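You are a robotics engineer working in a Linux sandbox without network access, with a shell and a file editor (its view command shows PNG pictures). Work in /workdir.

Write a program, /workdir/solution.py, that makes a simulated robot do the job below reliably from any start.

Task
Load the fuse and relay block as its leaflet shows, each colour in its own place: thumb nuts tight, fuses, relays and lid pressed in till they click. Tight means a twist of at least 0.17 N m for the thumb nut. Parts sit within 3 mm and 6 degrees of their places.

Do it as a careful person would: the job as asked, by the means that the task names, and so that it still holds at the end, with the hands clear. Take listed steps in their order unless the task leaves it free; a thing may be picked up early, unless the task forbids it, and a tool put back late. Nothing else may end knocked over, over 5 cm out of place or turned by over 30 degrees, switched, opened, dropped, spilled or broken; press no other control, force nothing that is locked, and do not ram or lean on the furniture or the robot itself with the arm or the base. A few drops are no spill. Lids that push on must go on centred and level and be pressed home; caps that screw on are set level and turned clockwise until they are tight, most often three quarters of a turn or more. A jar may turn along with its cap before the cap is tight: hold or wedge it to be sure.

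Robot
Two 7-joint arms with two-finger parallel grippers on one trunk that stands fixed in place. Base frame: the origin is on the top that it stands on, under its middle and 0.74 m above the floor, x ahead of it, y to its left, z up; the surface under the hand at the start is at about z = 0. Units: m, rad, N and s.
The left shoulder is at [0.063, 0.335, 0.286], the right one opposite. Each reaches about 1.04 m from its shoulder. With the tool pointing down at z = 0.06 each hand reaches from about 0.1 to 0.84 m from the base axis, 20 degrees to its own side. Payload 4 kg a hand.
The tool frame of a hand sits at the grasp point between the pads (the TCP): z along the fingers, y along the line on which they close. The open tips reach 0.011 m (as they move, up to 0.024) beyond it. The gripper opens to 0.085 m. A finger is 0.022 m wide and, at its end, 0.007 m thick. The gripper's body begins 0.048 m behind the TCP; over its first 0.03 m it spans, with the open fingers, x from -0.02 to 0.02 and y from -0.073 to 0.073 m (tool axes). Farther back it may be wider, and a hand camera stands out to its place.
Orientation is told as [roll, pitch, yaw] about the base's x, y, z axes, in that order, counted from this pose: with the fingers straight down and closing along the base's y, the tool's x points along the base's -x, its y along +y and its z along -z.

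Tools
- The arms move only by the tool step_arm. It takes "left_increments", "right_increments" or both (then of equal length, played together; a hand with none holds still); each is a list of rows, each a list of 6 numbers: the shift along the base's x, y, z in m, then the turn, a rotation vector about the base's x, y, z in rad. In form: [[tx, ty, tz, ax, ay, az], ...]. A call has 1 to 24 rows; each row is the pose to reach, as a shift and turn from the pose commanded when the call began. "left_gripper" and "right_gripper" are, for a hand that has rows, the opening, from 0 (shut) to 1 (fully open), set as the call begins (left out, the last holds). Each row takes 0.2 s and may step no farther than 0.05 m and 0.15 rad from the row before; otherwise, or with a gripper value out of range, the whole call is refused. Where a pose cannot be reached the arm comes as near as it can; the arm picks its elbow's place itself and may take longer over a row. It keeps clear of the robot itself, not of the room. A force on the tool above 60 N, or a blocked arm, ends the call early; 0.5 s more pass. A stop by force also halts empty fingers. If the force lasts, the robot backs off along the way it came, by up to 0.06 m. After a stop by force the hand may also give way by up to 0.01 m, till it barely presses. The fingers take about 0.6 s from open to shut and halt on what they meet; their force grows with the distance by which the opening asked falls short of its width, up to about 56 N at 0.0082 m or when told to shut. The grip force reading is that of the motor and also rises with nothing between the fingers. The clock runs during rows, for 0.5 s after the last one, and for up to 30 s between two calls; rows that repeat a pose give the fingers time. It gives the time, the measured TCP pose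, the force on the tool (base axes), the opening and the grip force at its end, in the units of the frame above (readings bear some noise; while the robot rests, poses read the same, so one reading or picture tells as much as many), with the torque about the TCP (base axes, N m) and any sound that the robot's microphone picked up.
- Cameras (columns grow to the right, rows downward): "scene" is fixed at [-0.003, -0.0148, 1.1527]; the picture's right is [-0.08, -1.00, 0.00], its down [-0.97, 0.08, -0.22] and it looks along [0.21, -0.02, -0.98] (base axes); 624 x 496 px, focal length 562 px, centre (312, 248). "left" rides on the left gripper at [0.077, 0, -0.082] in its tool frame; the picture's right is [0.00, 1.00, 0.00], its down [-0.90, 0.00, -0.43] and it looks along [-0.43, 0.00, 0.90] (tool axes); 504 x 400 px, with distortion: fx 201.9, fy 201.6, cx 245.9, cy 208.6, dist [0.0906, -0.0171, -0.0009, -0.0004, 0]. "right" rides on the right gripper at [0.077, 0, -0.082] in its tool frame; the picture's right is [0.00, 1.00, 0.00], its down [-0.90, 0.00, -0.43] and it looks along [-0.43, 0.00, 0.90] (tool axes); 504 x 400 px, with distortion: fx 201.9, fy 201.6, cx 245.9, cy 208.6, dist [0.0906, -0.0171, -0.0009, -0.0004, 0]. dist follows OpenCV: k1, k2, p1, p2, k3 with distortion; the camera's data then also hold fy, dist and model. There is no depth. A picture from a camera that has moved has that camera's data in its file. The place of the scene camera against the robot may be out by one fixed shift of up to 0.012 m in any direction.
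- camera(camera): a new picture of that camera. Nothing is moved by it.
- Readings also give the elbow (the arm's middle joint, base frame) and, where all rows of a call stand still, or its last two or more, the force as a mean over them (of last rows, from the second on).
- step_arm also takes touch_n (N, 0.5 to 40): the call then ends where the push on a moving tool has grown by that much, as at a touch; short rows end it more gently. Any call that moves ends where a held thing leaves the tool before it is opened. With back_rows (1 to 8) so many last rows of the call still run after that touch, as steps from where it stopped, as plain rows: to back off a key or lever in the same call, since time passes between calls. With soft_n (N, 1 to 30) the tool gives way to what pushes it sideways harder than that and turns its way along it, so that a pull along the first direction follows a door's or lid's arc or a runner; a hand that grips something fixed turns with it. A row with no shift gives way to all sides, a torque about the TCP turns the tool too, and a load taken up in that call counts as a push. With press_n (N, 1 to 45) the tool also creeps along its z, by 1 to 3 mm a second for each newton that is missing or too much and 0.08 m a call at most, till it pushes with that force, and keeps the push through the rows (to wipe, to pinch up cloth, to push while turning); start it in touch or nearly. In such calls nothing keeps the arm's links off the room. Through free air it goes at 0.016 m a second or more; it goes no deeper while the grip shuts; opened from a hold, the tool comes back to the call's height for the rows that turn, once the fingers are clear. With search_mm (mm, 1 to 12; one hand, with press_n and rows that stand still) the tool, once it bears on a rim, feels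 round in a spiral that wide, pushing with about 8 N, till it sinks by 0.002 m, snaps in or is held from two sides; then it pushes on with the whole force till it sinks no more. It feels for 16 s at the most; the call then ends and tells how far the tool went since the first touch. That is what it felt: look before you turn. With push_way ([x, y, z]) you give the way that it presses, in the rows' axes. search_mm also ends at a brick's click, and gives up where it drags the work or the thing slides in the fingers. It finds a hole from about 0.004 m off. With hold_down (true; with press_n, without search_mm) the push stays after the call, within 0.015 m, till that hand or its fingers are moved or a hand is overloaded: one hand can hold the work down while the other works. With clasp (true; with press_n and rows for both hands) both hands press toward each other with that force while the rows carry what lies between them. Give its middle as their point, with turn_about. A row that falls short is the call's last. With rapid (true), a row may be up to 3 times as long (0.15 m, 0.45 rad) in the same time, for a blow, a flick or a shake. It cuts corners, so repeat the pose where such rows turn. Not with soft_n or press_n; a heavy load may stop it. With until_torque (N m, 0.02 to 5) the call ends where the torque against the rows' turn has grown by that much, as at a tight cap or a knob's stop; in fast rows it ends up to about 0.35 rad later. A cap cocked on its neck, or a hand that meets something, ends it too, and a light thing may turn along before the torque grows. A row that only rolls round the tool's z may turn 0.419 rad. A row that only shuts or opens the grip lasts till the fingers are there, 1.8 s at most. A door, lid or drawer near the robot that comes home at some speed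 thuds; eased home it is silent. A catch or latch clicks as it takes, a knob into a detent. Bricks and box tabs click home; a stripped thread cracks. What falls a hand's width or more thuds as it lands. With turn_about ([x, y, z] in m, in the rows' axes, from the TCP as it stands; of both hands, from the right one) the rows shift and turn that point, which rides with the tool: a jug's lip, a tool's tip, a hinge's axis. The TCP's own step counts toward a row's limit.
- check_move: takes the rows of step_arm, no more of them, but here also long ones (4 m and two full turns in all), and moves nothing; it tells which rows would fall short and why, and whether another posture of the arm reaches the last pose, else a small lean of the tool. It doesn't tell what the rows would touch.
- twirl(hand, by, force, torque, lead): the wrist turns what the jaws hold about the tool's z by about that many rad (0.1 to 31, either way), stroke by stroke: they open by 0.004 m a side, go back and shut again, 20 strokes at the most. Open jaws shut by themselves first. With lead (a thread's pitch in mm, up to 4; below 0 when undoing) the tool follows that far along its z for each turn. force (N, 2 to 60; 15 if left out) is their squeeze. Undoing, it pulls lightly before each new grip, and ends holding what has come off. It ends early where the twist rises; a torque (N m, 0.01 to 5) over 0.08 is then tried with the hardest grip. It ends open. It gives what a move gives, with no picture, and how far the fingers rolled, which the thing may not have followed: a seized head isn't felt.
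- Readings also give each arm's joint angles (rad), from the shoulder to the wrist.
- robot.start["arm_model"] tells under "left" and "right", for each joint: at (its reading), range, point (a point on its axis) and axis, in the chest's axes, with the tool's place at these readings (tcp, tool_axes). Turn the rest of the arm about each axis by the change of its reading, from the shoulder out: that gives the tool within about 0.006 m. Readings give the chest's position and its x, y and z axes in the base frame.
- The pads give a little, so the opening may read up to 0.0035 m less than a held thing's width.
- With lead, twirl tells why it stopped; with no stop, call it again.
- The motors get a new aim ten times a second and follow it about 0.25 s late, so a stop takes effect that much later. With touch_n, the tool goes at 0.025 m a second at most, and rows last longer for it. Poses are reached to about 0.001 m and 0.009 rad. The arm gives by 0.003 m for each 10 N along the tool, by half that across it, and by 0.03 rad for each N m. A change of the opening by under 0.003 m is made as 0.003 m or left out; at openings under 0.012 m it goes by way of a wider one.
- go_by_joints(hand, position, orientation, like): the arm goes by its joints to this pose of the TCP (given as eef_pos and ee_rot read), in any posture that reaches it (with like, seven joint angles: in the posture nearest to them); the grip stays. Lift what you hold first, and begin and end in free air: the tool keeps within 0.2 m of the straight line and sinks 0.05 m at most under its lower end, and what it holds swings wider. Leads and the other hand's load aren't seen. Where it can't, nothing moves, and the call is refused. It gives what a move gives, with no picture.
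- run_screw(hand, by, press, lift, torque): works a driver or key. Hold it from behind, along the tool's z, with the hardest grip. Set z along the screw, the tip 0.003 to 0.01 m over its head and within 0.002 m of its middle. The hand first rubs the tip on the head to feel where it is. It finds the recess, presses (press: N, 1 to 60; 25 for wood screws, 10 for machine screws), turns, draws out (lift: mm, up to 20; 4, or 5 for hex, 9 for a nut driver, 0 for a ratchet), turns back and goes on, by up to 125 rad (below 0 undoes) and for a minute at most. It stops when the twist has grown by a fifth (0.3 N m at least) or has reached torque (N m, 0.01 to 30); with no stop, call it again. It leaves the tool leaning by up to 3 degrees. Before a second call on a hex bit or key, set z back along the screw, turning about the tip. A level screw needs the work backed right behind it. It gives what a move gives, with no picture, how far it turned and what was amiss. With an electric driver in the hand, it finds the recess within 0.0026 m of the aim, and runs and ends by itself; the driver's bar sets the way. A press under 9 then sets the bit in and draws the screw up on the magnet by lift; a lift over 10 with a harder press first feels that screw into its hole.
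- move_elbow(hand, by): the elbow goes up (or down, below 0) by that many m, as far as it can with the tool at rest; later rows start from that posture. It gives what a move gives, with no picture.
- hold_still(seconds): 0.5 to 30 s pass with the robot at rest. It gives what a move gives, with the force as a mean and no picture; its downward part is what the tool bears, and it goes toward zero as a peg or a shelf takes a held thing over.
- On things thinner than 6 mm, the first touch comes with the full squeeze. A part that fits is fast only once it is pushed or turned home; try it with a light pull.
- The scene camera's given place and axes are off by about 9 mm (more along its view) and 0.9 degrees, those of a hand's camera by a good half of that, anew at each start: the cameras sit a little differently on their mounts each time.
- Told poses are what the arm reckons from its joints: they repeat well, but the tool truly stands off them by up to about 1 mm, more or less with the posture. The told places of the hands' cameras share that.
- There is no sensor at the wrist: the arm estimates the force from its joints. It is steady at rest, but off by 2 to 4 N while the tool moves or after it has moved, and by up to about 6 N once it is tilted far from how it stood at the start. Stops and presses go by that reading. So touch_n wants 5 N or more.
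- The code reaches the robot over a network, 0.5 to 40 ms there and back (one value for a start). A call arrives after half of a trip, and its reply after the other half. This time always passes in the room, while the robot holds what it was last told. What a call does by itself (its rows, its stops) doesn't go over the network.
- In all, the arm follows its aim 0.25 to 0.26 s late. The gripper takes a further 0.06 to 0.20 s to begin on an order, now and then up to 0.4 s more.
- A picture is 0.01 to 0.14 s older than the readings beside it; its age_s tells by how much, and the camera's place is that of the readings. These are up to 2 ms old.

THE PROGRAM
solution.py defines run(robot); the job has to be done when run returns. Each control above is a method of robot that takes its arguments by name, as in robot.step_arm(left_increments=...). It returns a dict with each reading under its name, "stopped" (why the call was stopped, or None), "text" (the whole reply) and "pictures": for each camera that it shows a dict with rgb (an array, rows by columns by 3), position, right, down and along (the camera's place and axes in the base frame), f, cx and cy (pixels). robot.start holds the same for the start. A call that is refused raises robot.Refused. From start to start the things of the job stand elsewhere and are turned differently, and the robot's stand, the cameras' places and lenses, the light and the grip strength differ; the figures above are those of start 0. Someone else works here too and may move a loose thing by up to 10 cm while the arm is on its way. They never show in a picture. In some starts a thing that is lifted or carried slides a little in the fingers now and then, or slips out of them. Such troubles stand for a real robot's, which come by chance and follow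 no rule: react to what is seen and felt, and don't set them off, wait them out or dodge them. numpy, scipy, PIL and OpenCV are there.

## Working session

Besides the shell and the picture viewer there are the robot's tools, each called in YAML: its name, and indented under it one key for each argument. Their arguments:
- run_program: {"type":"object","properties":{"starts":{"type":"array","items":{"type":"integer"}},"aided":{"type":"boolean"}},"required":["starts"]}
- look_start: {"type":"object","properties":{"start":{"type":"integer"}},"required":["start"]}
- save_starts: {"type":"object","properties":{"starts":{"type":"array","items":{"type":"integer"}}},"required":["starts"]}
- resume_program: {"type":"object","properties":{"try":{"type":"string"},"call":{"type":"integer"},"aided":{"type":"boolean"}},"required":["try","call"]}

Start 0 reads:
time: 0.0
left_eef_pos: [0.3673, 0.0807, 0.3535]
left_ee_rot: [0.0, 0.0, 0.0]
left_contact_force: [0.0, 0.0, 0.0]
left_wrist_torque: [0.0, 0.0, 0.0]
left_gripper_width: 0.0851
left_finger_force: 0.1
left_joint angles: [0.485, 0.211, -0.246, 1.477, 0.052, 1.461, 2.41]
left_elbow: [0.1389, 0.295, 0.6979]
right_eef_pos: [0.4784, -0.2588, 0.3213]
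right_ee_rot: [0.001, 0.0, -0.002]
right_contact_force: [0.0, 0.0, 0.0]
right_wrist_torque: [0.0, 0.0, 0.0]
right_gripper_width: 0.0851
right_finger_force: 0.1
right_joint angles: [-0.602, 0.599, -1.346, 1.456, 0.579, 1.541, 2.424]
right_elbow: [0.2451, -0.47, 0.637]
chest position: [0.0, -0.0, 0.2859]
chest axes: [[1.0, 0.0004, 0.0], [-0.0004, 1.0, 0.0], [0.0, 0.0, 1.0]]
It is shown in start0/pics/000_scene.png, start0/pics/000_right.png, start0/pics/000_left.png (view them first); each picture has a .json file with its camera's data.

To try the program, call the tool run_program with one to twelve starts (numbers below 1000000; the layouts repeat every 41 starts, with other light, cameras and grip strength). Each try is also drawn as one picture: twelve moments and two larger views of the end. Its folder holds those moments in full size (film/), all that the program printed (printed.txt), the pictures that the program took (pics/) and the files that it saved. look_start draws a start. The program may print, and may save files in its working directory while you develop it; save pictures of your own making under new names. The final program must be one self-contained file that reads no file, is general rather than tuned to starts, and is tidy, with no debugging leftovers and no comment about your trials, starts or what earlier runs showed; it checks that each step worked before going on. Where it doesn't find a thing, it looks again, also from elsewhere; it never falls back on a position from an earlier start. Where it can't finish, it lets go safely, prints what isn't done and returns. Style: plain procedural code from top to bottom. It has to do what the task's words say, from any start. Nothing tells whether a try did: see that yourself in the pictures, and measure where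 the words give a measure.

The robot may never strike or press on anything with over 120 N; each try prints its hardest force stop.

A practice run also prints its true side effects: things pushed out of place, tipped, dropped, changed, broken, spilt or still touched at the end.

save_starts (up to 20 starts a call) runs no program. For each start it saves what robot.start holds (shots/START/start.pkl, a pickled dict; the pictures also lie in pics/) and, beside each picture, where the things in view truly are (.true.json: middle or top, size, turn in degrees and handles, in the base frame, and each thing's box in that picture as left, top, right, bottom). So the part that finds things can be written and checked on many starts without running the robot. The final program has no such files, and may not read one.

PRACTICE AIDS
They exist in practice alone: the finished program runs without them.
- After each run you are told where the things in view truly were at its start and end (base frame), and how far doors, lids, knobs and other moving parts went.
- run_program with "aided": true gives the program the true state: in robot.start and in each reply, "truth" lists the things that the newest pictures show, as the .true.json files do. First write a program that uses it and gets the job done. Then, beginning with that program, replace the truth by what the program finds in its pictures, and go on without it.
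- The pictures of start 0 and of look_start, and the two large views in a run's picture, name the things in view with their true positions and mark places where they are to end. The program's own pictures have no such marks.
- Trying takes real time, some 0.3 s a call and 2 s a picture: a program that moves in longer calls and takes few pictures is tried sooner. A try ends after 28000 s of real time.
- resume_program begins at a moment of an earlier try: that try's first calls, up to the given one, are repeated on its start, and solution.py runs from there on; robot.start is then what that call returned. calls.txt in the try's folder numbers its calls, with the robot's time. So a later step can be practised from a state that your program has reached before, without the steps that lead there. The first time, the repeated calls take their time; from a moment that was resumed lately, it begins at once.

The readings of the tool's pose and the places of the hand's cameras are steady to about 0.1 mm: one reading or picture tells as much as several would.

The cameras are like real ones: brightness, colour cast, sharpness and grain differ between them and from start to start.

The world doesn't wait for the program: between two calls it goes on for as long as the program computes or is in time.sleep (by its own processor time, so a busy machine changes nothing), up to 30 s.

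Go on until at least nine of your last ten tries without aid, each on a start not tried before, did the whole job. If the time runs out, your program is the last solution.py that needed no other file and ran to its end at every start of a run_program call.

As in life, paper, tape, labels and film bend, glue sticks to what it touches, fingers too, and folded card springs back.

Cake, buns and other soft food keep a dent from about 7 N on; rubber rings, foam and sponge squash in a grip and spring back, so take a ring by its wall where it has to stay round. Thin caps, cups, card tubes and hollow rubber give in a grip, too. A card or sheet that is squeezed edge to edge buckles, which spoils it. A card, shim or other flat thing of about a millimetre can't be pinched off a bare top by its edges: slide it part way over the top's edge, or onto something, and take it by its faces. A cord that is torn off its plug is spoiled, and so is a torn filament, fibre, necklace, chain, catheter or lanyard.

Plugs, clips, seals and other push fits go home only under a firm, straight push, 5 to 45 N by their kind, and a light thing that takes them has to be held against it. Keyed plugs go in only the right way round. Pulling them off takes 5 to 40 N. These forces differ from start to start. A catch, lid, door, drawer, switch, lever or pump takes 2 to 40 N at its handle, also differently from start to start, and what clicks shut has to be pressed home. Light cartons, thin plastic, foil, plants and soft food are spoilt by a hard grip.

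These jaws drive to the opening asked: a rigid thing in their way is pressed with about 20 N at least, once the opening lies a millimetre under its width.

```bash
cd /workdir; ls -laR . | head -50; cat start0/pics/*.json; nproc; free -g; python3 -c "import cv2, scipy, numpy, sys; print(cv2.__version__, scipy.__version__, numpy.__version__, sys.version)"
```

```text
.:
total 16
drwxr-xr-x  4 agent agent 4096 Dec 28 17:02 .
drwxr-xr-x 22 root  root  4096 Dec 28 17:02 ..
drwxr-xr-x  2 agent agent 4096 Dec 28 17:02 pics
drwxr-xr-x  3 agent agent 4096 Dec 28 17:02 start0

./pics:
total 8
drwxr-xr-x 2 agent agent 4096 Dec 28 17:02 .
drwxr-xr-x 4 agent agent 4096 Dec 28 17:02 ..

./start0:
total 12
drwxr-xr-x 3 agent agent 4096 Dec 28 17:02 .
drwxr-xr-x 4 agent agent 4096 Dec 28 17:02 ..
drwxr-xr-x 2 agent agent 4096 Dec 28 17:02 pics

./start0/pics:
total 1144
drwxr-xr-x 2 agent agent   4096 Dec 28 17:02 .
drwxr-xr-x 3 agent agent   4096 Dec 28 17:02 ..
-rw-r--r-- 1 agent agent    273 Jan  1  1970 000_left.json
-rw-r--r-- 1 agent agent 298213 Jan  1  1970 000_left.png
-rw-r--r-- 1 agent agent    277 Jan  1  1970 000_right.json
-rw-r--r-- 1 agent agent 329757 Jan  1  1970 000_right.png
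-rw-r--r-- 1 agent agent    199 Jan  1  1970 000_scene.json
-rw-r--r-- 1 agent agent 516930 Jan  1  1970 000_scene.png
{"position": [0.2905, 0.0803, 0.4355], "right": [0.0, 1.0, -0.0017], "down": [0.9027, 0.0007, 0.4304], "along": [0.4304, -0.0015, -0.9027], "f": 201.9, "cx": 245.9, "cy": 208.6, "fy": 201.6, "dist": [0.0906, -0.0171, -0.0009, -0.0004, 0], "model": "radial", "age_s": 0.036}{"position": [0.402, -0.2596, 0.4033], "right": [0.0019, 1.0, -0.0005], "down": [0.9031, -0.0015, 0.4296], "along": [0.4296, -0.0013, -0.9031], "f": 201.9, "cx": 245.9, "cy": 208.6, "fy": 201.6, "dist": [0.0906, -0.0171, -0.0009, -0.0004, 0], "model": "radial", "age_s": 0.028}{"position": [-0.003, -0.0148, 1.1527], "right": [-0.0797, -0.9968, 0.0], "down": [-0.9734, 0.0778, -0.2157], "along": [0.215, -0.0172, -0.9765], "f": 561.6, "cx": 312.0, "cy": 248.0, "age_s": 0.102}2
               total        used        free      shared  buff/cache   available
Mem:               3           0           3           0           0           3
Swap:              0           0           0
4.12.0 1.16.1 2.3.5 3.13.15 (main, Aug  5 2026, 12:25:43) [GCC 15.3.0]
```

View /workdir/start0/pics/000_scene.png

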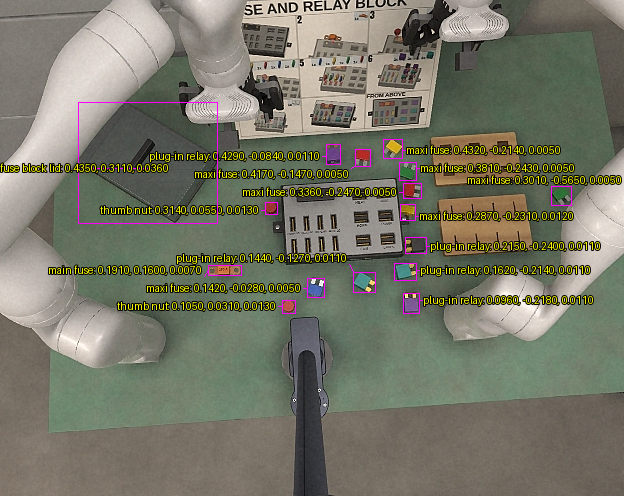

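View /workdir/start0/pics/000_right.png

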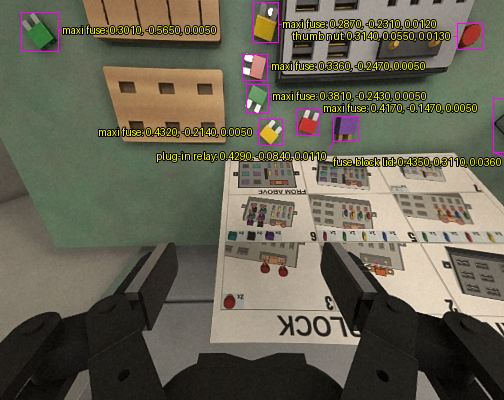

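View /workdir/start0/pics/000_left.png

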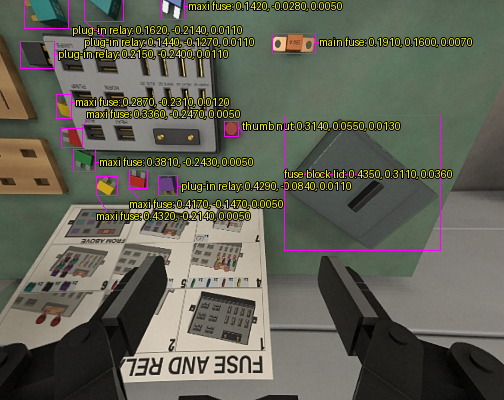

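save_starts:
  starts: [0,1,2,3,4,5,6,7,8,9,10,11,12,13,14,15,16,17,18,19]

```text
shots/0: start.pkl, pics/000_scene.true.json, pics/000_right.true.json, pics/000_left.true.json
shots/1: start.pkl, pics/000_scene.true.json, pics/000_right.true.json, pics/000_left.true.json
shots/2: start.pkl, pics/000_scene.true.json, pics/000_right.true.json, pics/000_left.true.json
shots/3: start.pkl, pics/000_scene.true.json, pics/000_right.true.json, pics/000_left.true.json
shots/4: start.pkl, pics/000_scene.true.json, pics/000_right.true.json, pics/000_left.true.json
shots/5: start.pkl, pics/000_scene.true.json, pics/000_right.true.json, pics/000_left.true.json
shots/6: start.pkl, pics/000_scene.true.json, pics/000_right.true.json, pics/000_left.true.json
shots/7: start.pkl, pics/000_scene.true.json, pics/000_right.true.json, pics/000_left.true.json
shots/8: start.pkl, pics/000_scene.true.json, pics/000_right.true.json, pics/000_left.true.json
shots/9: start.pkl, pics/000_scene.true.json, pics/000_right.true.json, pics/000_left.true.json
shots/10: start.pkl, pics/000_scene.true.json, pics/000_right.true.json, pics/000_left.true.json
shots/11: start.pkl, pics/000_scene.true.json, pics/000_right.true.json, pics/000_left.true.json
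shots/12: start.pkl, pics/000_scene.true.json, pics/000_right.true.json, pics/000_left.true.json
shots/13: start.pkl, pics/000_scene.true.json, pics/000_right.true.json, pics/000_left.true.json
shots/14: start.pkl, pics/000_scene.true.json, pics/000_right.true.json, pics/000_left.true.json
shots/15: start.pkl, pics/000_scene.true.json, pics/000_right.true.json, pics/000_left.true.json
shots/16: start.pkl, pics/000_scene.true.json, pics/000_right.true.json, pics/000_left.true.json
shots/17: start.pkl, pics/000_scene.true.json, pics/000_right.true.json, pics/000_left.true.json
shots/18: start.pkl, pics/000_scene.true.json, pics/000_right.true.json, pics/000_left.true.json
shots/19: start.pkl, pics/000_scene.true.json, pics/000_right.true.json, pics/000_left.true.json
```

look_start:
  start: 1

```text
time: 0.0
left_eef_pos: [0.4457, 0.1112, 0.3302]
left_ee_rot: [0.0, 0.0, 0.0]
left_contact_force: [0.0, 0.0, 0.0]
left_wrist_torque: [0.0, 0.0, 0.0]
left_gripper_width: 0.0851
left_finger_force: 0.0
left_joint angles: [0.199, 0.36, -0.464, 1.384, 0.159, 1.436, 2.484]
left_elbow: [0.203, 0.3071, 0.6811]
right_eef_pos: [0.3964, -0.2325, 0.3702]
right_ee_rot: [0.002, 0.0, 0.002]
right_contact_force: [0.0, 0.0, 0.0]
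right_wrist_torque: [0.0, 0.0, 0.0]
right_gripper_width: 0.0851
right_finger_force: 0.0
right_joint angles: [-0.728, 0.295, -1.325, 1.538, 0.284, 1.531, 2.545]
right_elbow: [0.1401, -0.4151, 0.69]
chest position: [-0.0002, -0.0, 0.2861]
chest axes: [[1.0, 0.0004, 0.0], [-0.0004, 1.0, 0.0], [0.0, 0.0, 1.0]]
pictures: runs/002_start1/pics/000_scene.png, runs/002_start1/pics/000_right.png, runs/002_start1/pics/000_left.png
```

```bash
cd /workdir; ls -R shots/0 runs; cat shots/0/pics/000_scene.true.json; python3 -c "
import pickle
d=pickle.load(open('shots/0/start.pkl','rb'))
for k,v in d.items():
    if k=='pictures':
        for c,p in v.items(): print(c,{a:(b if a!='rgb' else b.shape) for a,b in p.items()})
    else: print(k,':',v)
"
```

```text
runs:
002_start1

runs/002_start1:
pics

runs/002_start1/pics:
000_left.json
000_left.png
000_right.json
000_right.png
000_scene.json
000_scene.png

shots/0:
pics
start.pkl

shots/0/pics:
000_left.json
000_left.png
000_left.true.json
000_right.json
000_right.png
000_right.true.json
000_scene.json
000_scene.png
000_scene.true.json
{"time_s": 0.0, "things": [{"name": "main fuse", "centre": [0.191, 0.16, 0.007], "size": [0.068, 0.019, 0.014], "yaw": -92.0, "tilt": 0, "foot_top_z": [0.0, 0.014], "box": [208, 265, 241, 275]}, {"name": "maxi fuse", "centre": [0.336, -0.247, 0.005], "size": [0.009, 0.029, 0.034], "yaw": -104.0, "tilt": 90, "foot_top_z": [0.0, 0.009], "box": [403, 183, 421, 198]}, {"name": "maxi fuse", "centre": [0.381, -0.243, 0.005], "size": [0.009, 0.029, 0.034], "yaw": -26.0, "tilt": 90, "foot_top_z": [0.0, 0.009], "box": [399, 162, 416, 180]}, {"name": "maxi fuse", "centre": [0.287, -0.231, 0.012], "size": [0.009, 0.029, 0.034], "yaw": -17.0, "tilt": 117, "foot_top_z": [0.0, 0.023], "box": [400, 204, 415, 220]}, {"name":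 "maxi fuse", "centre": [0.142, -0.028, 0.005], "size": [0.009, 0.029, 0.034], "yaw": 160.0, "tilt": 90, "foot_top_z": [0.0, 0.009], "box": [307, 278, 324, 297]}, {"name": "maxi fuse", "centre": [0.301, -0.565, 0.005], "size": [0.009, 0.029, 0.034], "yaw": -152.0, "tilt": 90, "foot_top_z": [0.0, 0.009], "box": [551, 186, 571, 205]}, {"name": "maxi fuse", "centre": [0.417, -0.147, 0.005], "size": [0.009, 0.029, 0.034], "yaw": 164.0, "tilt": 90, "foot_top_z": [0.0, 0.009], "box": [355, 149, 370, 166]}, {"name": "maxi fuse", "centre": [0.432, -0.214, 0.005], "size": [0.009, 0.029, 0.034], "yaw": 139.0, "tilt": 90, "foot_top_z": [0.0, 0.009], "box": [383, 139, 402, 158]}, {"name": "plug-in relay", "centre": [0.162, -0.214, 0.011], "size": [0.028, 0.022, 0.038], "yaw": -172.0, "tilt": 90, "foot_top_z": [0.0, 0.022], "box": [394, 263, 416, 280]}, {"name": "plug-in relay", "centre": [0.215, -0.24, 0.011], "size": [0.028, 0.022, 0.038], "yaw": 1.0, "tilt": 90, "foot_top_z": [0.0, 0.022], "box": [405, 237, 426, 253]}, {"name": "plug-in relay", "centre": [0.429, -0.084, 0.011], "size": [0.028, 0.022, 0.038], "yaw": -87.0, "tilt": 90, "foot_top_z": [0.0, 0.022], "box": [326, 144, 340, 164]}, {"name": "plug-in relay", "centre": [0.144, -0.127, 0.011], "size": [0.028, 0.022, 0.038], "yaw": 146.0, "tilt": 90, "foot_top_z": [0.0, 0.022], "box": [353, 272, 375, 292]}, {"name": "plug-in relay", "centre": [0.096, -0.218, 0.011], "size": [0.028, 0.022, 0.038], "yaw": -91.0, "tilt": 90, "foot_top_z": [0.0, 0.022], "box": [403, 293, 419, 313]}, {"name": "thumb nut", "centre": [0.105, 0.031, 0.013], "size": [0.025, 0.025, 0.025], "yaw": 160.0, "tilt": 0, "foot_top_z": [0.0, 0.025], "box": [282, 300, 295, 313]}, {"name": "thumb nut", "centre": [0.314, 0.055, 0.013], "size": [0.025, 0.025, 0.025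], "yaw": -111.0, "tilt": 0, "foot_top_z": [0.0, 0.025], "box": [265, 202, 277, 214]}, {"name": "fuse block lid", "centre": [0.435, 0.311, 0.036], "size": [0.242, 0.162, 0.072], "yaw": -126.0, "tilt": 0, "foot_top_z": [0.0, 0.072], "box": [78, 102, 217, 223]}]}stopped : None
text : time: 0.0
left_eef_pos: [0.3673, 0.0807, 0.3535]
left_ee_rot: [0.0, 0.0, 0.0]
left_contact_force: [0.0, 0.0, 0.0]
left_wrist_torque: [0.0, 0.0, 0.0]
left_gripper_width: 0.0851
left_finger_force: 0.1
left_joint angles: [0.485, 0.211, -0.246, 1.477, 0.052, 1.461, 2.41]
left_elbow: [0.1389, 0.295, 0.6979]
right_eef_pos: [0.4784, -0.2588, 0.3213]
right_ee_rot: [0.001, 0.0, -0.002]
right_contact_force: [0.0, 0.0, 0.0]
right_wrist_torque: [0.0, 0.0, 0.0]
right_gripper_width: 0.0851
right_finger_force: 0.1
right_joint angles: [-0.602, 0.599, -1.346, 1.456, 0.579, 1.541, 2.424]
right_elbow: [0.2451, -0.47, 0.637]
chest position: [0.0, -0.0, 0.2859]
chest axes: [[1.0, 0.0004, 0.0], [-0.0004, 1.0, 0.0], [0.0, 0.0, 1.0]]
time : 0.0
left_eef_pos : [0.3673, 0.0807, 0.3535]
left_ee_rot : [0.0, 0.0, 0.0]
left_contact_force : [0.0, 0.0, 0.0]
left_wrist_torque : [0.0, 0.0, 0.0]
left_gripper_width : 0.0851
left_finger_force : 0.1
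left_joint angles : [0.485, 0.211, -0.246, 1.477, 0.052, 1.461, 2.41]
left_elbow : [0.1389, 0.295, 0.6979]
right_eef_pos : [0.4784, -0.2588, 0.3213]
right_ee_rot : [0.001, 0.0, -0.002]
right_contact_force : [0.0, 0.0, 0.0]
right_wrist_torque : [0.0, 0.0, 0.0]
right_gripper_width : 0.0851
right_finger_force : 0.1
right_joint angles : [-0.602, 0.599, -1.346, 1.456, 0.579, 1.541, 2.424]
right_elbow : [0.2451, -0.47, 0.637]
chest position : [0.0, -0.0, 0.2859]
chest axes : [[1.0, 0.0004, 0.0], [-0.0004, 1.0, 0.0], [0.0, 0.0, 1.0]]
scene {'position': array([-0.003 , -0.0148,  1.1527]), 'right': array([-0.0797, -0.9968,  0.    ]), 'down': array([-0.9734,  0.0778, -0.2157]), 'along': array([ 0.215 , -0.0172, -0.9765]), 'f': 561.6, 'cx': 312.0, 'cy': 248.0, 'age_s': 0.102, 'rgb': (496, 624, 3)}
right {'position': array([ 0.402 , -0.2596,  0.4033]), 'right': array([ 1.9e-03,  1.0e+00, -5.0e-04]), 'down': array([ 0.9031, -0.0015,  0.4296]), 'along': array([ 0.4296, -0.0013, -0.9031]), 'f': 201.9, 'cx': 245.9, 'cy': 208.6, 'fy': 201.6, 'dist': array([ 0.0906, -0.0171, -0.0009, -0.0004,  0.    ]), 'model': 'radial', 'age_s': 0.028, 'rgb': (400, 504, 3)}
left {'position': array([0.2905, 0.0803, 0.4355]), 'right': array([ 0.    ,  1.    , -0.0017]), 'down': array([9.027e-01, 7.000e-04, 4.304e-01]), 'along': array([ 0.4304, -0.0015, -0.9027]), 'f': 201.9, 'cx': 245.9, 'cy': 208.6, 'fy': 201.6, 'dist': array([ 0.0906, -0.0171, -0.0009, -0.0004,  0.    ]), 'model': 'radial', 'age_s': 0.036, 'rgb': (400, 504, 3)}
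arm_model : {'left': {'at': [0.48503, 0.21153, -0.24662, 1.47568, 0.05166, 1.46049, 2.4096], 'range': [[-3.05433, 3.05433], [-2.19911, 2.19911], [-3.05433, 3.05433], [0.03491, 2.53073], [-3.05433, 3.05433], [-2.04204, 2.04204], [-3.05433, 3.05433]], 'point': [[0.06, 0.33, -0.1283], [0.0625, 0.3348, 0.0], [0.1045, 0.3198, 0.2057], [0.1394, 0.2944, 0.4117], [0.2892, 0.1512, 0.3892], [0.3674, 0.0807, 0.3775], [0.3674, 0.0805, 0.2101]], 'axis': [[0.0, 0.0, -1.0], [0.4663, 0.8846, 0.0], [0.1857, -0.0979, 0.9777], [0.6633, 0.7466, -0.0512], [0.7393, -0.6644, -0.1098], [0.6684, 0.7438, 0.0], [0.0002, -0.0002, -1.0]], 'slides': [False, False, False, False, False, False, False], 'tcp': [0.3674, 0.0805, 0.068], 'tool_axes': [[-1.0, 0.0001, -0.0002], [0.0001, 1.0, -0.0002], [0.0002, -0.0002, -1.0]]}, 'right': {'at': [-0.60266, 0.59882, -1.34495, 1.45473, 0.58032, 1.54078, 2.42374], 'range': [[-3.05433, 3.05433], [-2.19911, 2.19911], [-3.05433, 3.05433], [0.03491, 2.53073], [-3.05433, 3.05433], [-2.04204, 2.04204], [-3.05433, 3.05433]], 'point': [[0.06, -0.33, -0.1283], [0.057, -0.3344, 0.0], [0.151, -0.4069, 0.1738], [0.2453, -0.47, 0.3511], [0.399, -0.3291, 0.3484], [0.4787, -0.2595, 0.3453], [0.4785, -0.2591, 0.1778]], 'axis': [[0.0, 0.0, 1.0], [0.5669, 0.8238, 0.0], [-0.4643, 0.3195, -0.826], [-0.5363, 0.6408, 0.5493], [-0.7539, -0.6564, 0.0297], [-0.6566, 0.7542, 0.0015], [0.0007, -0.0014, 1.0]], 'slides': [False, False, False, False, False, False, False], 'tcp': [0.4784, -0.2589, 0.0358], 'tool_axes': [[-1.0, 0.0015, 0.0007], [0.0015, 1.0, 0.0014], [-0.0007, 0.0014, -1.0]]}}
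```

View /workdir/runs/002_start1/pics/000_scene.png

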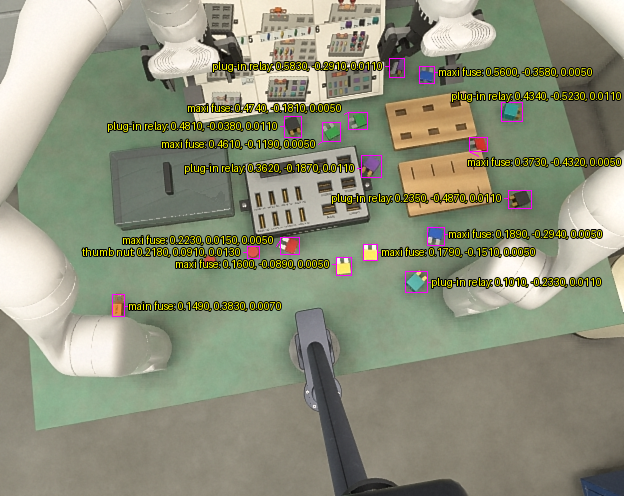

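```bash
cd /workdir; mkdir -p v; cat > mont.py <<'E'
import sys,cv2,numpy as np
def mont(files,out,cols=2,scale=1.0,crop=None):
    ims=[]
    for f in files:
        im=cv2.imread(f)
        if crop: im=im[crop[1]:crop[3],crop[0]:crop[2]]
        ims.append(cv2.resize(im,None,fx=scale,fy=scale,interpolation=cv2.INTER_CUBIC if scale>1 else cv2.INTER_AREA))
    h=max(i.shape[0] for i in ims);w=max(i.shape[1] for i in ims)
    rows=(len(ims)+cols-1)//cols
    M=np.zeros((rows*h,cols*w,3),np.uint8)
    for k,i in enumerate(ims):
        M[k//cols*h:k//cols*h+i.shape[0],k%cols*w:k%cols*w+i.shape[1]]=i
    cv2.imwrite(out,M)
if __name__=='__main__':
    mont(sys.argv[4:],sys.argv[1],int(sys.argv[2]),float(sys.argv[3]))
E
python3 -c "
from mont import mont
mont(['shots/0/pics/000_scene.png'],'v/a.png',1,3,(60,0,600,350))
mont(['shots/%d/pics/000_scene.png'%i for i in range(2,8)],'v/b.png',3,1)
"
```

```text
(no output)
```

View /workdir/v/a.png

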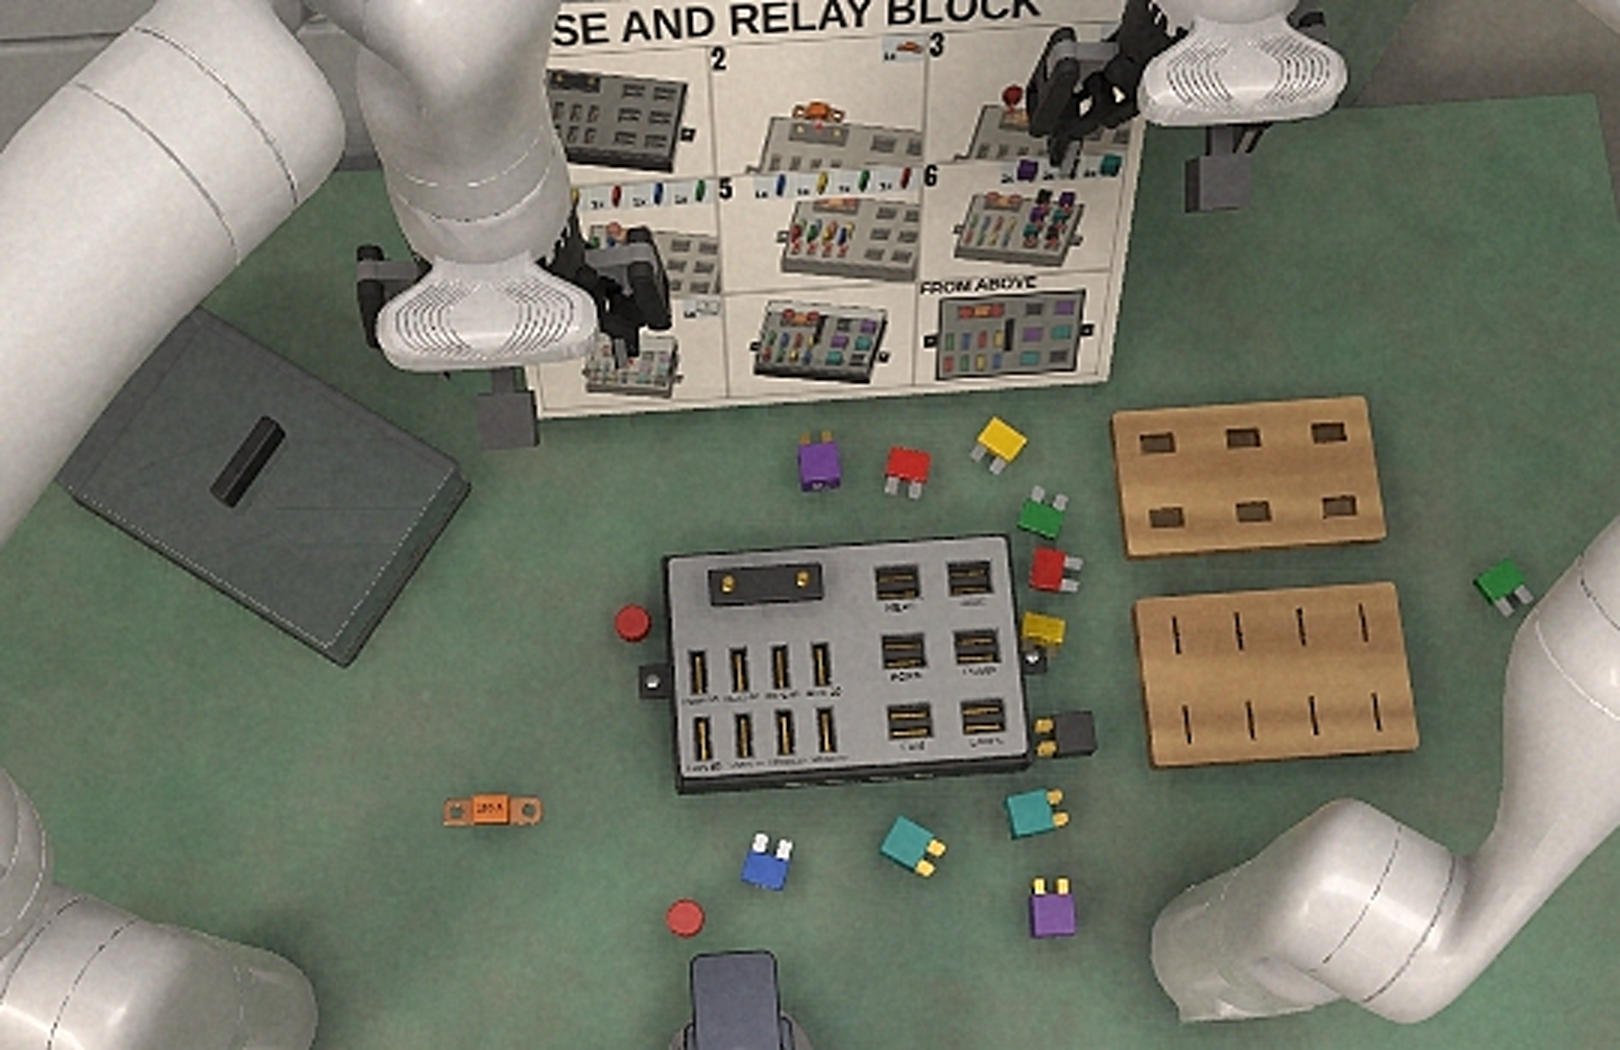

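View /workdir/v/b.png

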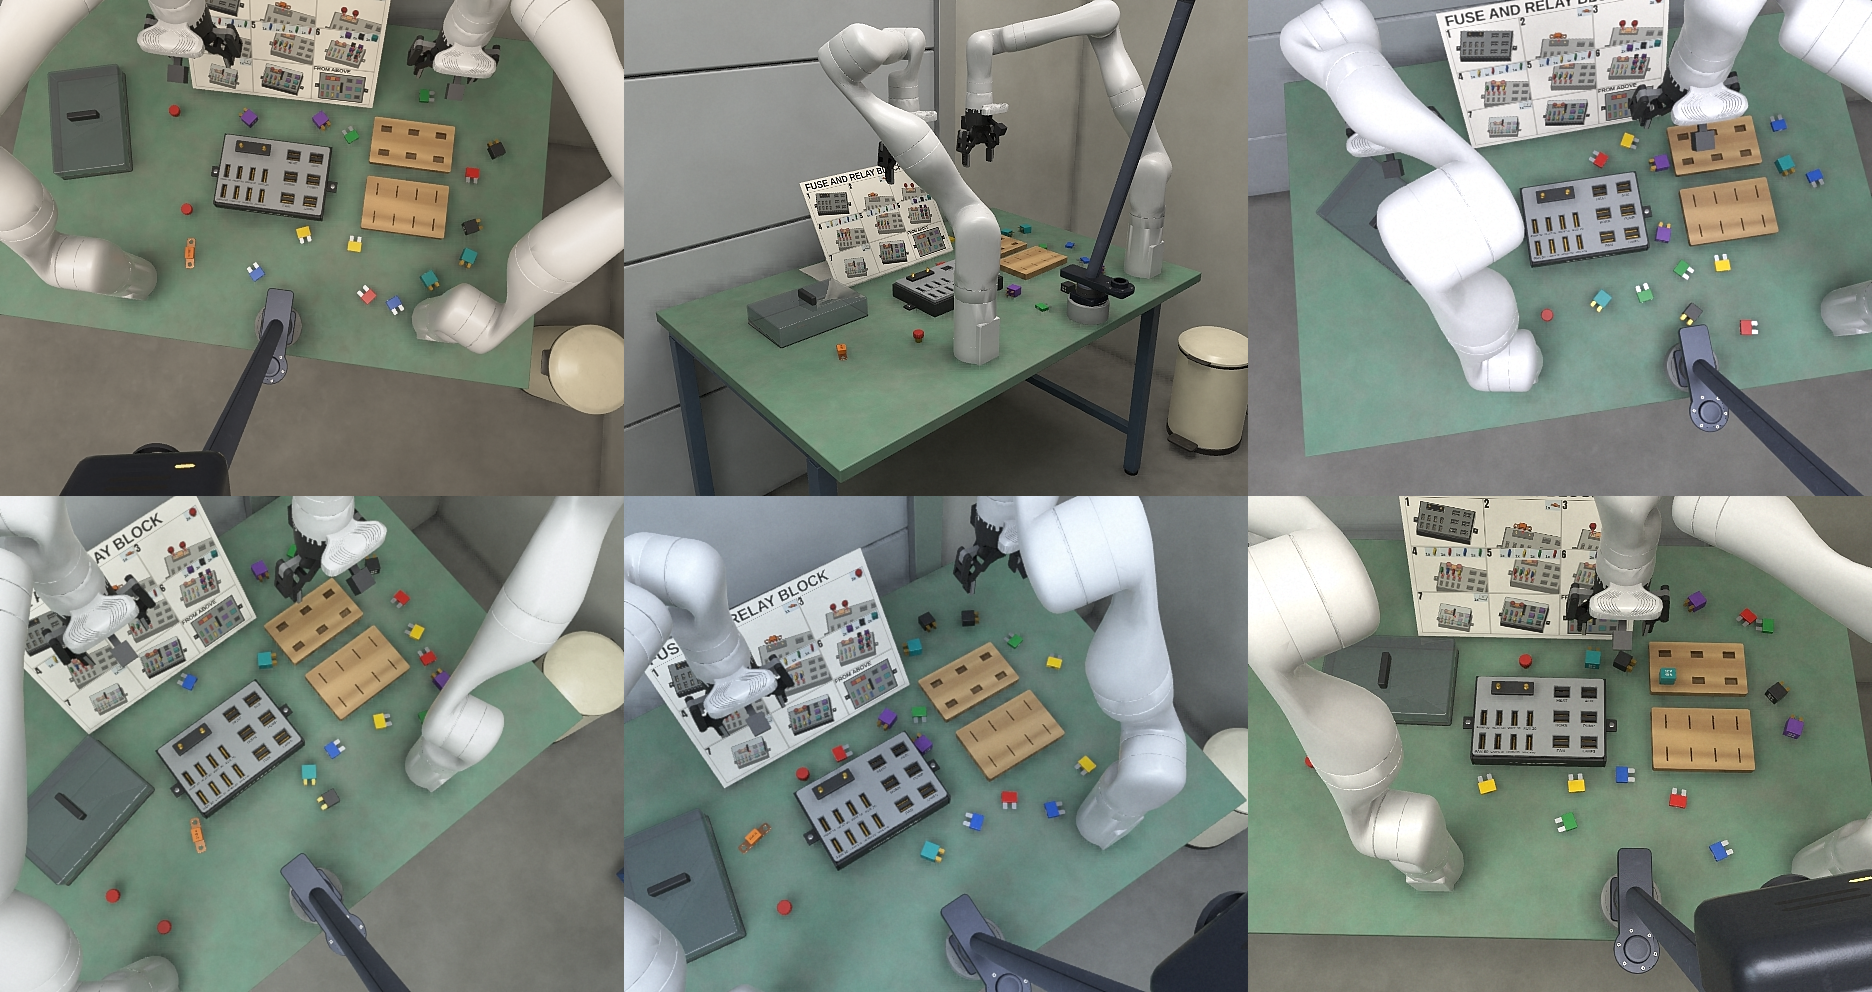

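save_starts:
  starts: [20,21,22,23,24,25,26,27,28,29,30,31,32,33,34,35,36,37,38,39]

```text
shots/20: start.pkl, pics/000_scene.true.json, pics/000_right.true.json, pics/000_left.true.json
shots/21: start.pkl, pics/000_scene.true.json, pics/000_right.true.json, pics/000_left.true.json
shots/22: start.pkl, pics/000_scene.true.json, pics/000_right.true.json, pics/000_left.true.json
shots/23: start.pkl, pics/000_scene.true.json, pics/000_right.true.json, pics/000_left.true.json
shots/24: start.pkl, pics/000_scene.true.json, pics/000_right.true.json, pics/000_left.true.json
shots/25: start.pkl, pics/000_scene.true.json, pics/000_right.true.json, pics/000_left.true.json
shots/26: start.pkl, pics/000_scene.true.json, pics/000_right.true.json, pics/000_left.true.json
shots/27: start.pkl, pics/000_scene.true.json, pics/000_right.true.json, pics/000_left.true.json
shots/28: start.pkl, pics/000_scene.true.json, pics/000_right.true.json, pics/000_left.true.json
shots/29: start.pkl, pics/000_scene.true.json, pics/000_right.true.json, pics/000_left.true.json
shots/30: start.pkl, pics/000_scene.true.json, pics/000_right.true.json, pics/000_left.true.json
shots/31: start.pkl, pics/000_scene.true.json, pics/000_right.true.json, pics/000_left.true.json
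shots/32: start.pkl, pics/000_scene.true.json, pics/000_right.true.json, pics/000_left.true.json
shots/33: start.pkl, pics/000_scene.true.json, pics/000_right.true.json, pics/000_left.true.json
shots/34: start.pkl, pics/000_scene.true.json, pics/000_right.true.json, pics/000_left.true.json
shots/35: start.pkl, pics/000_scene.true.json, pics/000_right.true.json, pics/000_left.true.json
shots/36: start.pkl, pics/000_scene.true.json, pics/000_right.true.json, pics/000_left.true.json
shots/37: start.pkl, pics/000_scene.true.json, pics/000_right.true.json, pics/000_left.true.json
shots/38: start.pkl, pics/000_scene.true.json, pics/000_right.true.json, pics/000_left.true.json
shots/39: start.pkl, pics/000_scene.true.json, pics/000_right.true.json, pics/000_left.true.json
```

save_starts:
  starts: [40,41,42,82]

```text
shots/40: start.pkl, pics/000_scene.true.json, pics/000_right.true.json, pics/000_left.true.json
shots/41: start.pkl, pics/000_scene.true.json, pics/000_right.true.json, pics/000_left.true.json
shots/42: start.pkl, pics/000_scene.true.json, pics/000_right.true.json, pics/000_left.true.json
shots/82: start.pkl, pics/000_scene.true.json, pics/000_right.true.json, pics/000_left.true.json
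```

```bash
cd /workdir; python3 -c "
import json,pickle,numpy as np,collections
for s in list(range(43))+[82]:
    d=pickle.load(open(f'shots/{s}/start.pkl','rb'))
    T={}
    for c in ['scene','left','right']:
        for t in json.load(open(f'shots/{s}/pics/000_{c}.true.json'))['things']:
            T[(t['name'],tuple(t['centre']))]=t
    cnt=collections.Counter(k[0] for k in T)
    odd=[(t['name'][:6],t['centre'],t['tilt']) for t in T.values() if (t['name'] in('maxi fuse','plug-in relay') and t['tilt']!=90) or (t['name'] not in('maxi fuse','plug-in relay') and t['tilt']!=0)]
    print(s,np.round(d['pictures']['scene']['position'],2),[cnt[n] for n in ['main fuse','maxi fuse','plug-in relay','thumb nut','fuse block lid']],odd)
"

```

```text
0 [-0.   -0.01  1.15] [1, 7, 5, 2, 1] [('maxi f', [0.287, -0.231, 0.012], 117)]
1 [-0.02  0.02  1.15] [1, 8, 6, 1, 0] []
2 [ 0.01 -0.08  1.21] [1, 8, 6, 1, 0] []
3 [-0.85  1.26  0.77] [1, 8, 5, 1, 1] []
4 [0.04 0.24 1.17] [1, 8, 6, 1, 0] []
5 [0.02 0.01 1.12] [1, 8, 6, 1, 0] []
6 [-0.05  0.13  1.08] [1, 8, 6, 1, 0] []
7 [-0.13  0.12  1.12] [1, 8, 6, 1, 0] [('plug-i', [0.417, -0.078, 0.025], 0)]
8 [-0.07  0.08  1.11] [1, 8, 6, 1, 0] []
9 [0.05 0.02 1.09] [1, 8, 6, 1, 0] []
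10 [0.06 0.13 1.15] [1, 8, 6, 1, 0] []
11 [0.09 0.92 0.67] [1, 7, 5, 2, 1] []
12 [-0.08  0.32  1.16] [1, 8, 6, 1, 0] []
13 [-0.05 -0.36  0.9 ] [1, 8, 6, 1, 0] []
14 [-0.02  0.04  1.14] [1, 8, 6, 1, 0] []
15 [-0.28  1.31  1.37] [1, 7, 6, 2, 0] []
16 [0.04 0.12 1.12] [1, 8, 6, 1, 0] []
17 [-0.03  0.11  1.06] [1, 8, 6, 1, 0] [('maxi f', [0.327, -0.086, 0.01], 111)]
18 [-0.08  0.1   1.12] [1, 8, 6, 1, 0] [('maxi f', [0.305, -0.132, 0.006], 94), ('plug-i', [0.356, -0.135, 0.013], 76)]
19 [0.05 0.1  1.1 ] [1, 8, 6, 1, 0] []
20 [-0.24  1.06  0.98] [1, 7, 6, 2, 0] [('maxi f', [0.374, -0.183, 0.007], 66), ('plug-i', [0.327, 0.004, 0.015], 88)]
21 [0.05 0.04 1.1 ] [1, 8, 6, 1, 0] []
22 [-0.44 -0.56  1.15] [1, 8, 6, 1, 0] []
23 [0.07 0.19 1.14] [1, 8, 6, 1, 0] []
24 [ 0.03 -0.01  1.12] [1, 8, 6, 1, 0] []
25 [ 0.03 -0.02  1.16] [1, 7, 5, 2, 1] []
26 [-0.58  1.32  1.27] [1, 8, 6, 1, 0] []
27 [-0.09  0.08  1.18] [1, 6, 6, 2, 1] []
28 [ 0.05 -0.13  1.14] [1, 8, 5, 2, 0] [('maxi f', [0.31, -0.303, 0.006], 79)]
29 [0.03 0.07 1.16] [1, 8, 6, 1, 0] []
30 [-0.13  0.01  1.14] [1, 7, 6, 2, 0] []
31 [-0.35  0.46  1.2 ] [1, 7, 5, 2, 1] []
32 [ 0.01 -0.14  1.19] [1, 8, 6, 1, 0] []
33 [-0.03  0.15  1.18] [1, 8, 6, 1, 0] [('maxi f', [0.308, -0.087, 0.007], 98)]
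34 [0.02 0.24 1.13] [0, 8, 6, 2, 0] []
35 [0.02 0.   1.09] [1, 8, 6, 1, 0] []
36 [-0.07  0.16  1.12] [1, 8, 6, 1, 0] []
37 [-0.01  0.02  1.2 ] [1, 8, 6, 1, 0] []
38 [-0.11  0.04  1.1 ] [1, 8, 6, 1, 0] []
39 [-0.04 -0.02  1.15] [1, 8, 6, 1, 0] []
40 [ 0.08 -0.05  1.12] [1, 8, 6, 1, 0] []
41 [-0.14 -0.44  1.43] [1, 8, 6, 1, 0] [('maxi f', [0.287, -0.231, 0.012], 117)]
42 [ 0.01 -0.09  1.16] [1, 8, 6, 1, 0] []
82 [-0.15  0.05  1.47] [1, 8, 6, 1, 0] [('maxi f', [0.287, -0.231, 0.012], 117)]
```

```bash
cd /workdir; python3 -c "
from mont import mont
mont(['shots/%d/pics/000_scene.png'%i for i in [8,9,10,12,13,14,16,17,18]],'v/a.png',3,1)
mont(['shots/%d/pics/000_scene.png'%i for i in [0,41,82,1,42,11,15,20,22]],'v/b.png',3,1)
"
```

```text
(no output)
```

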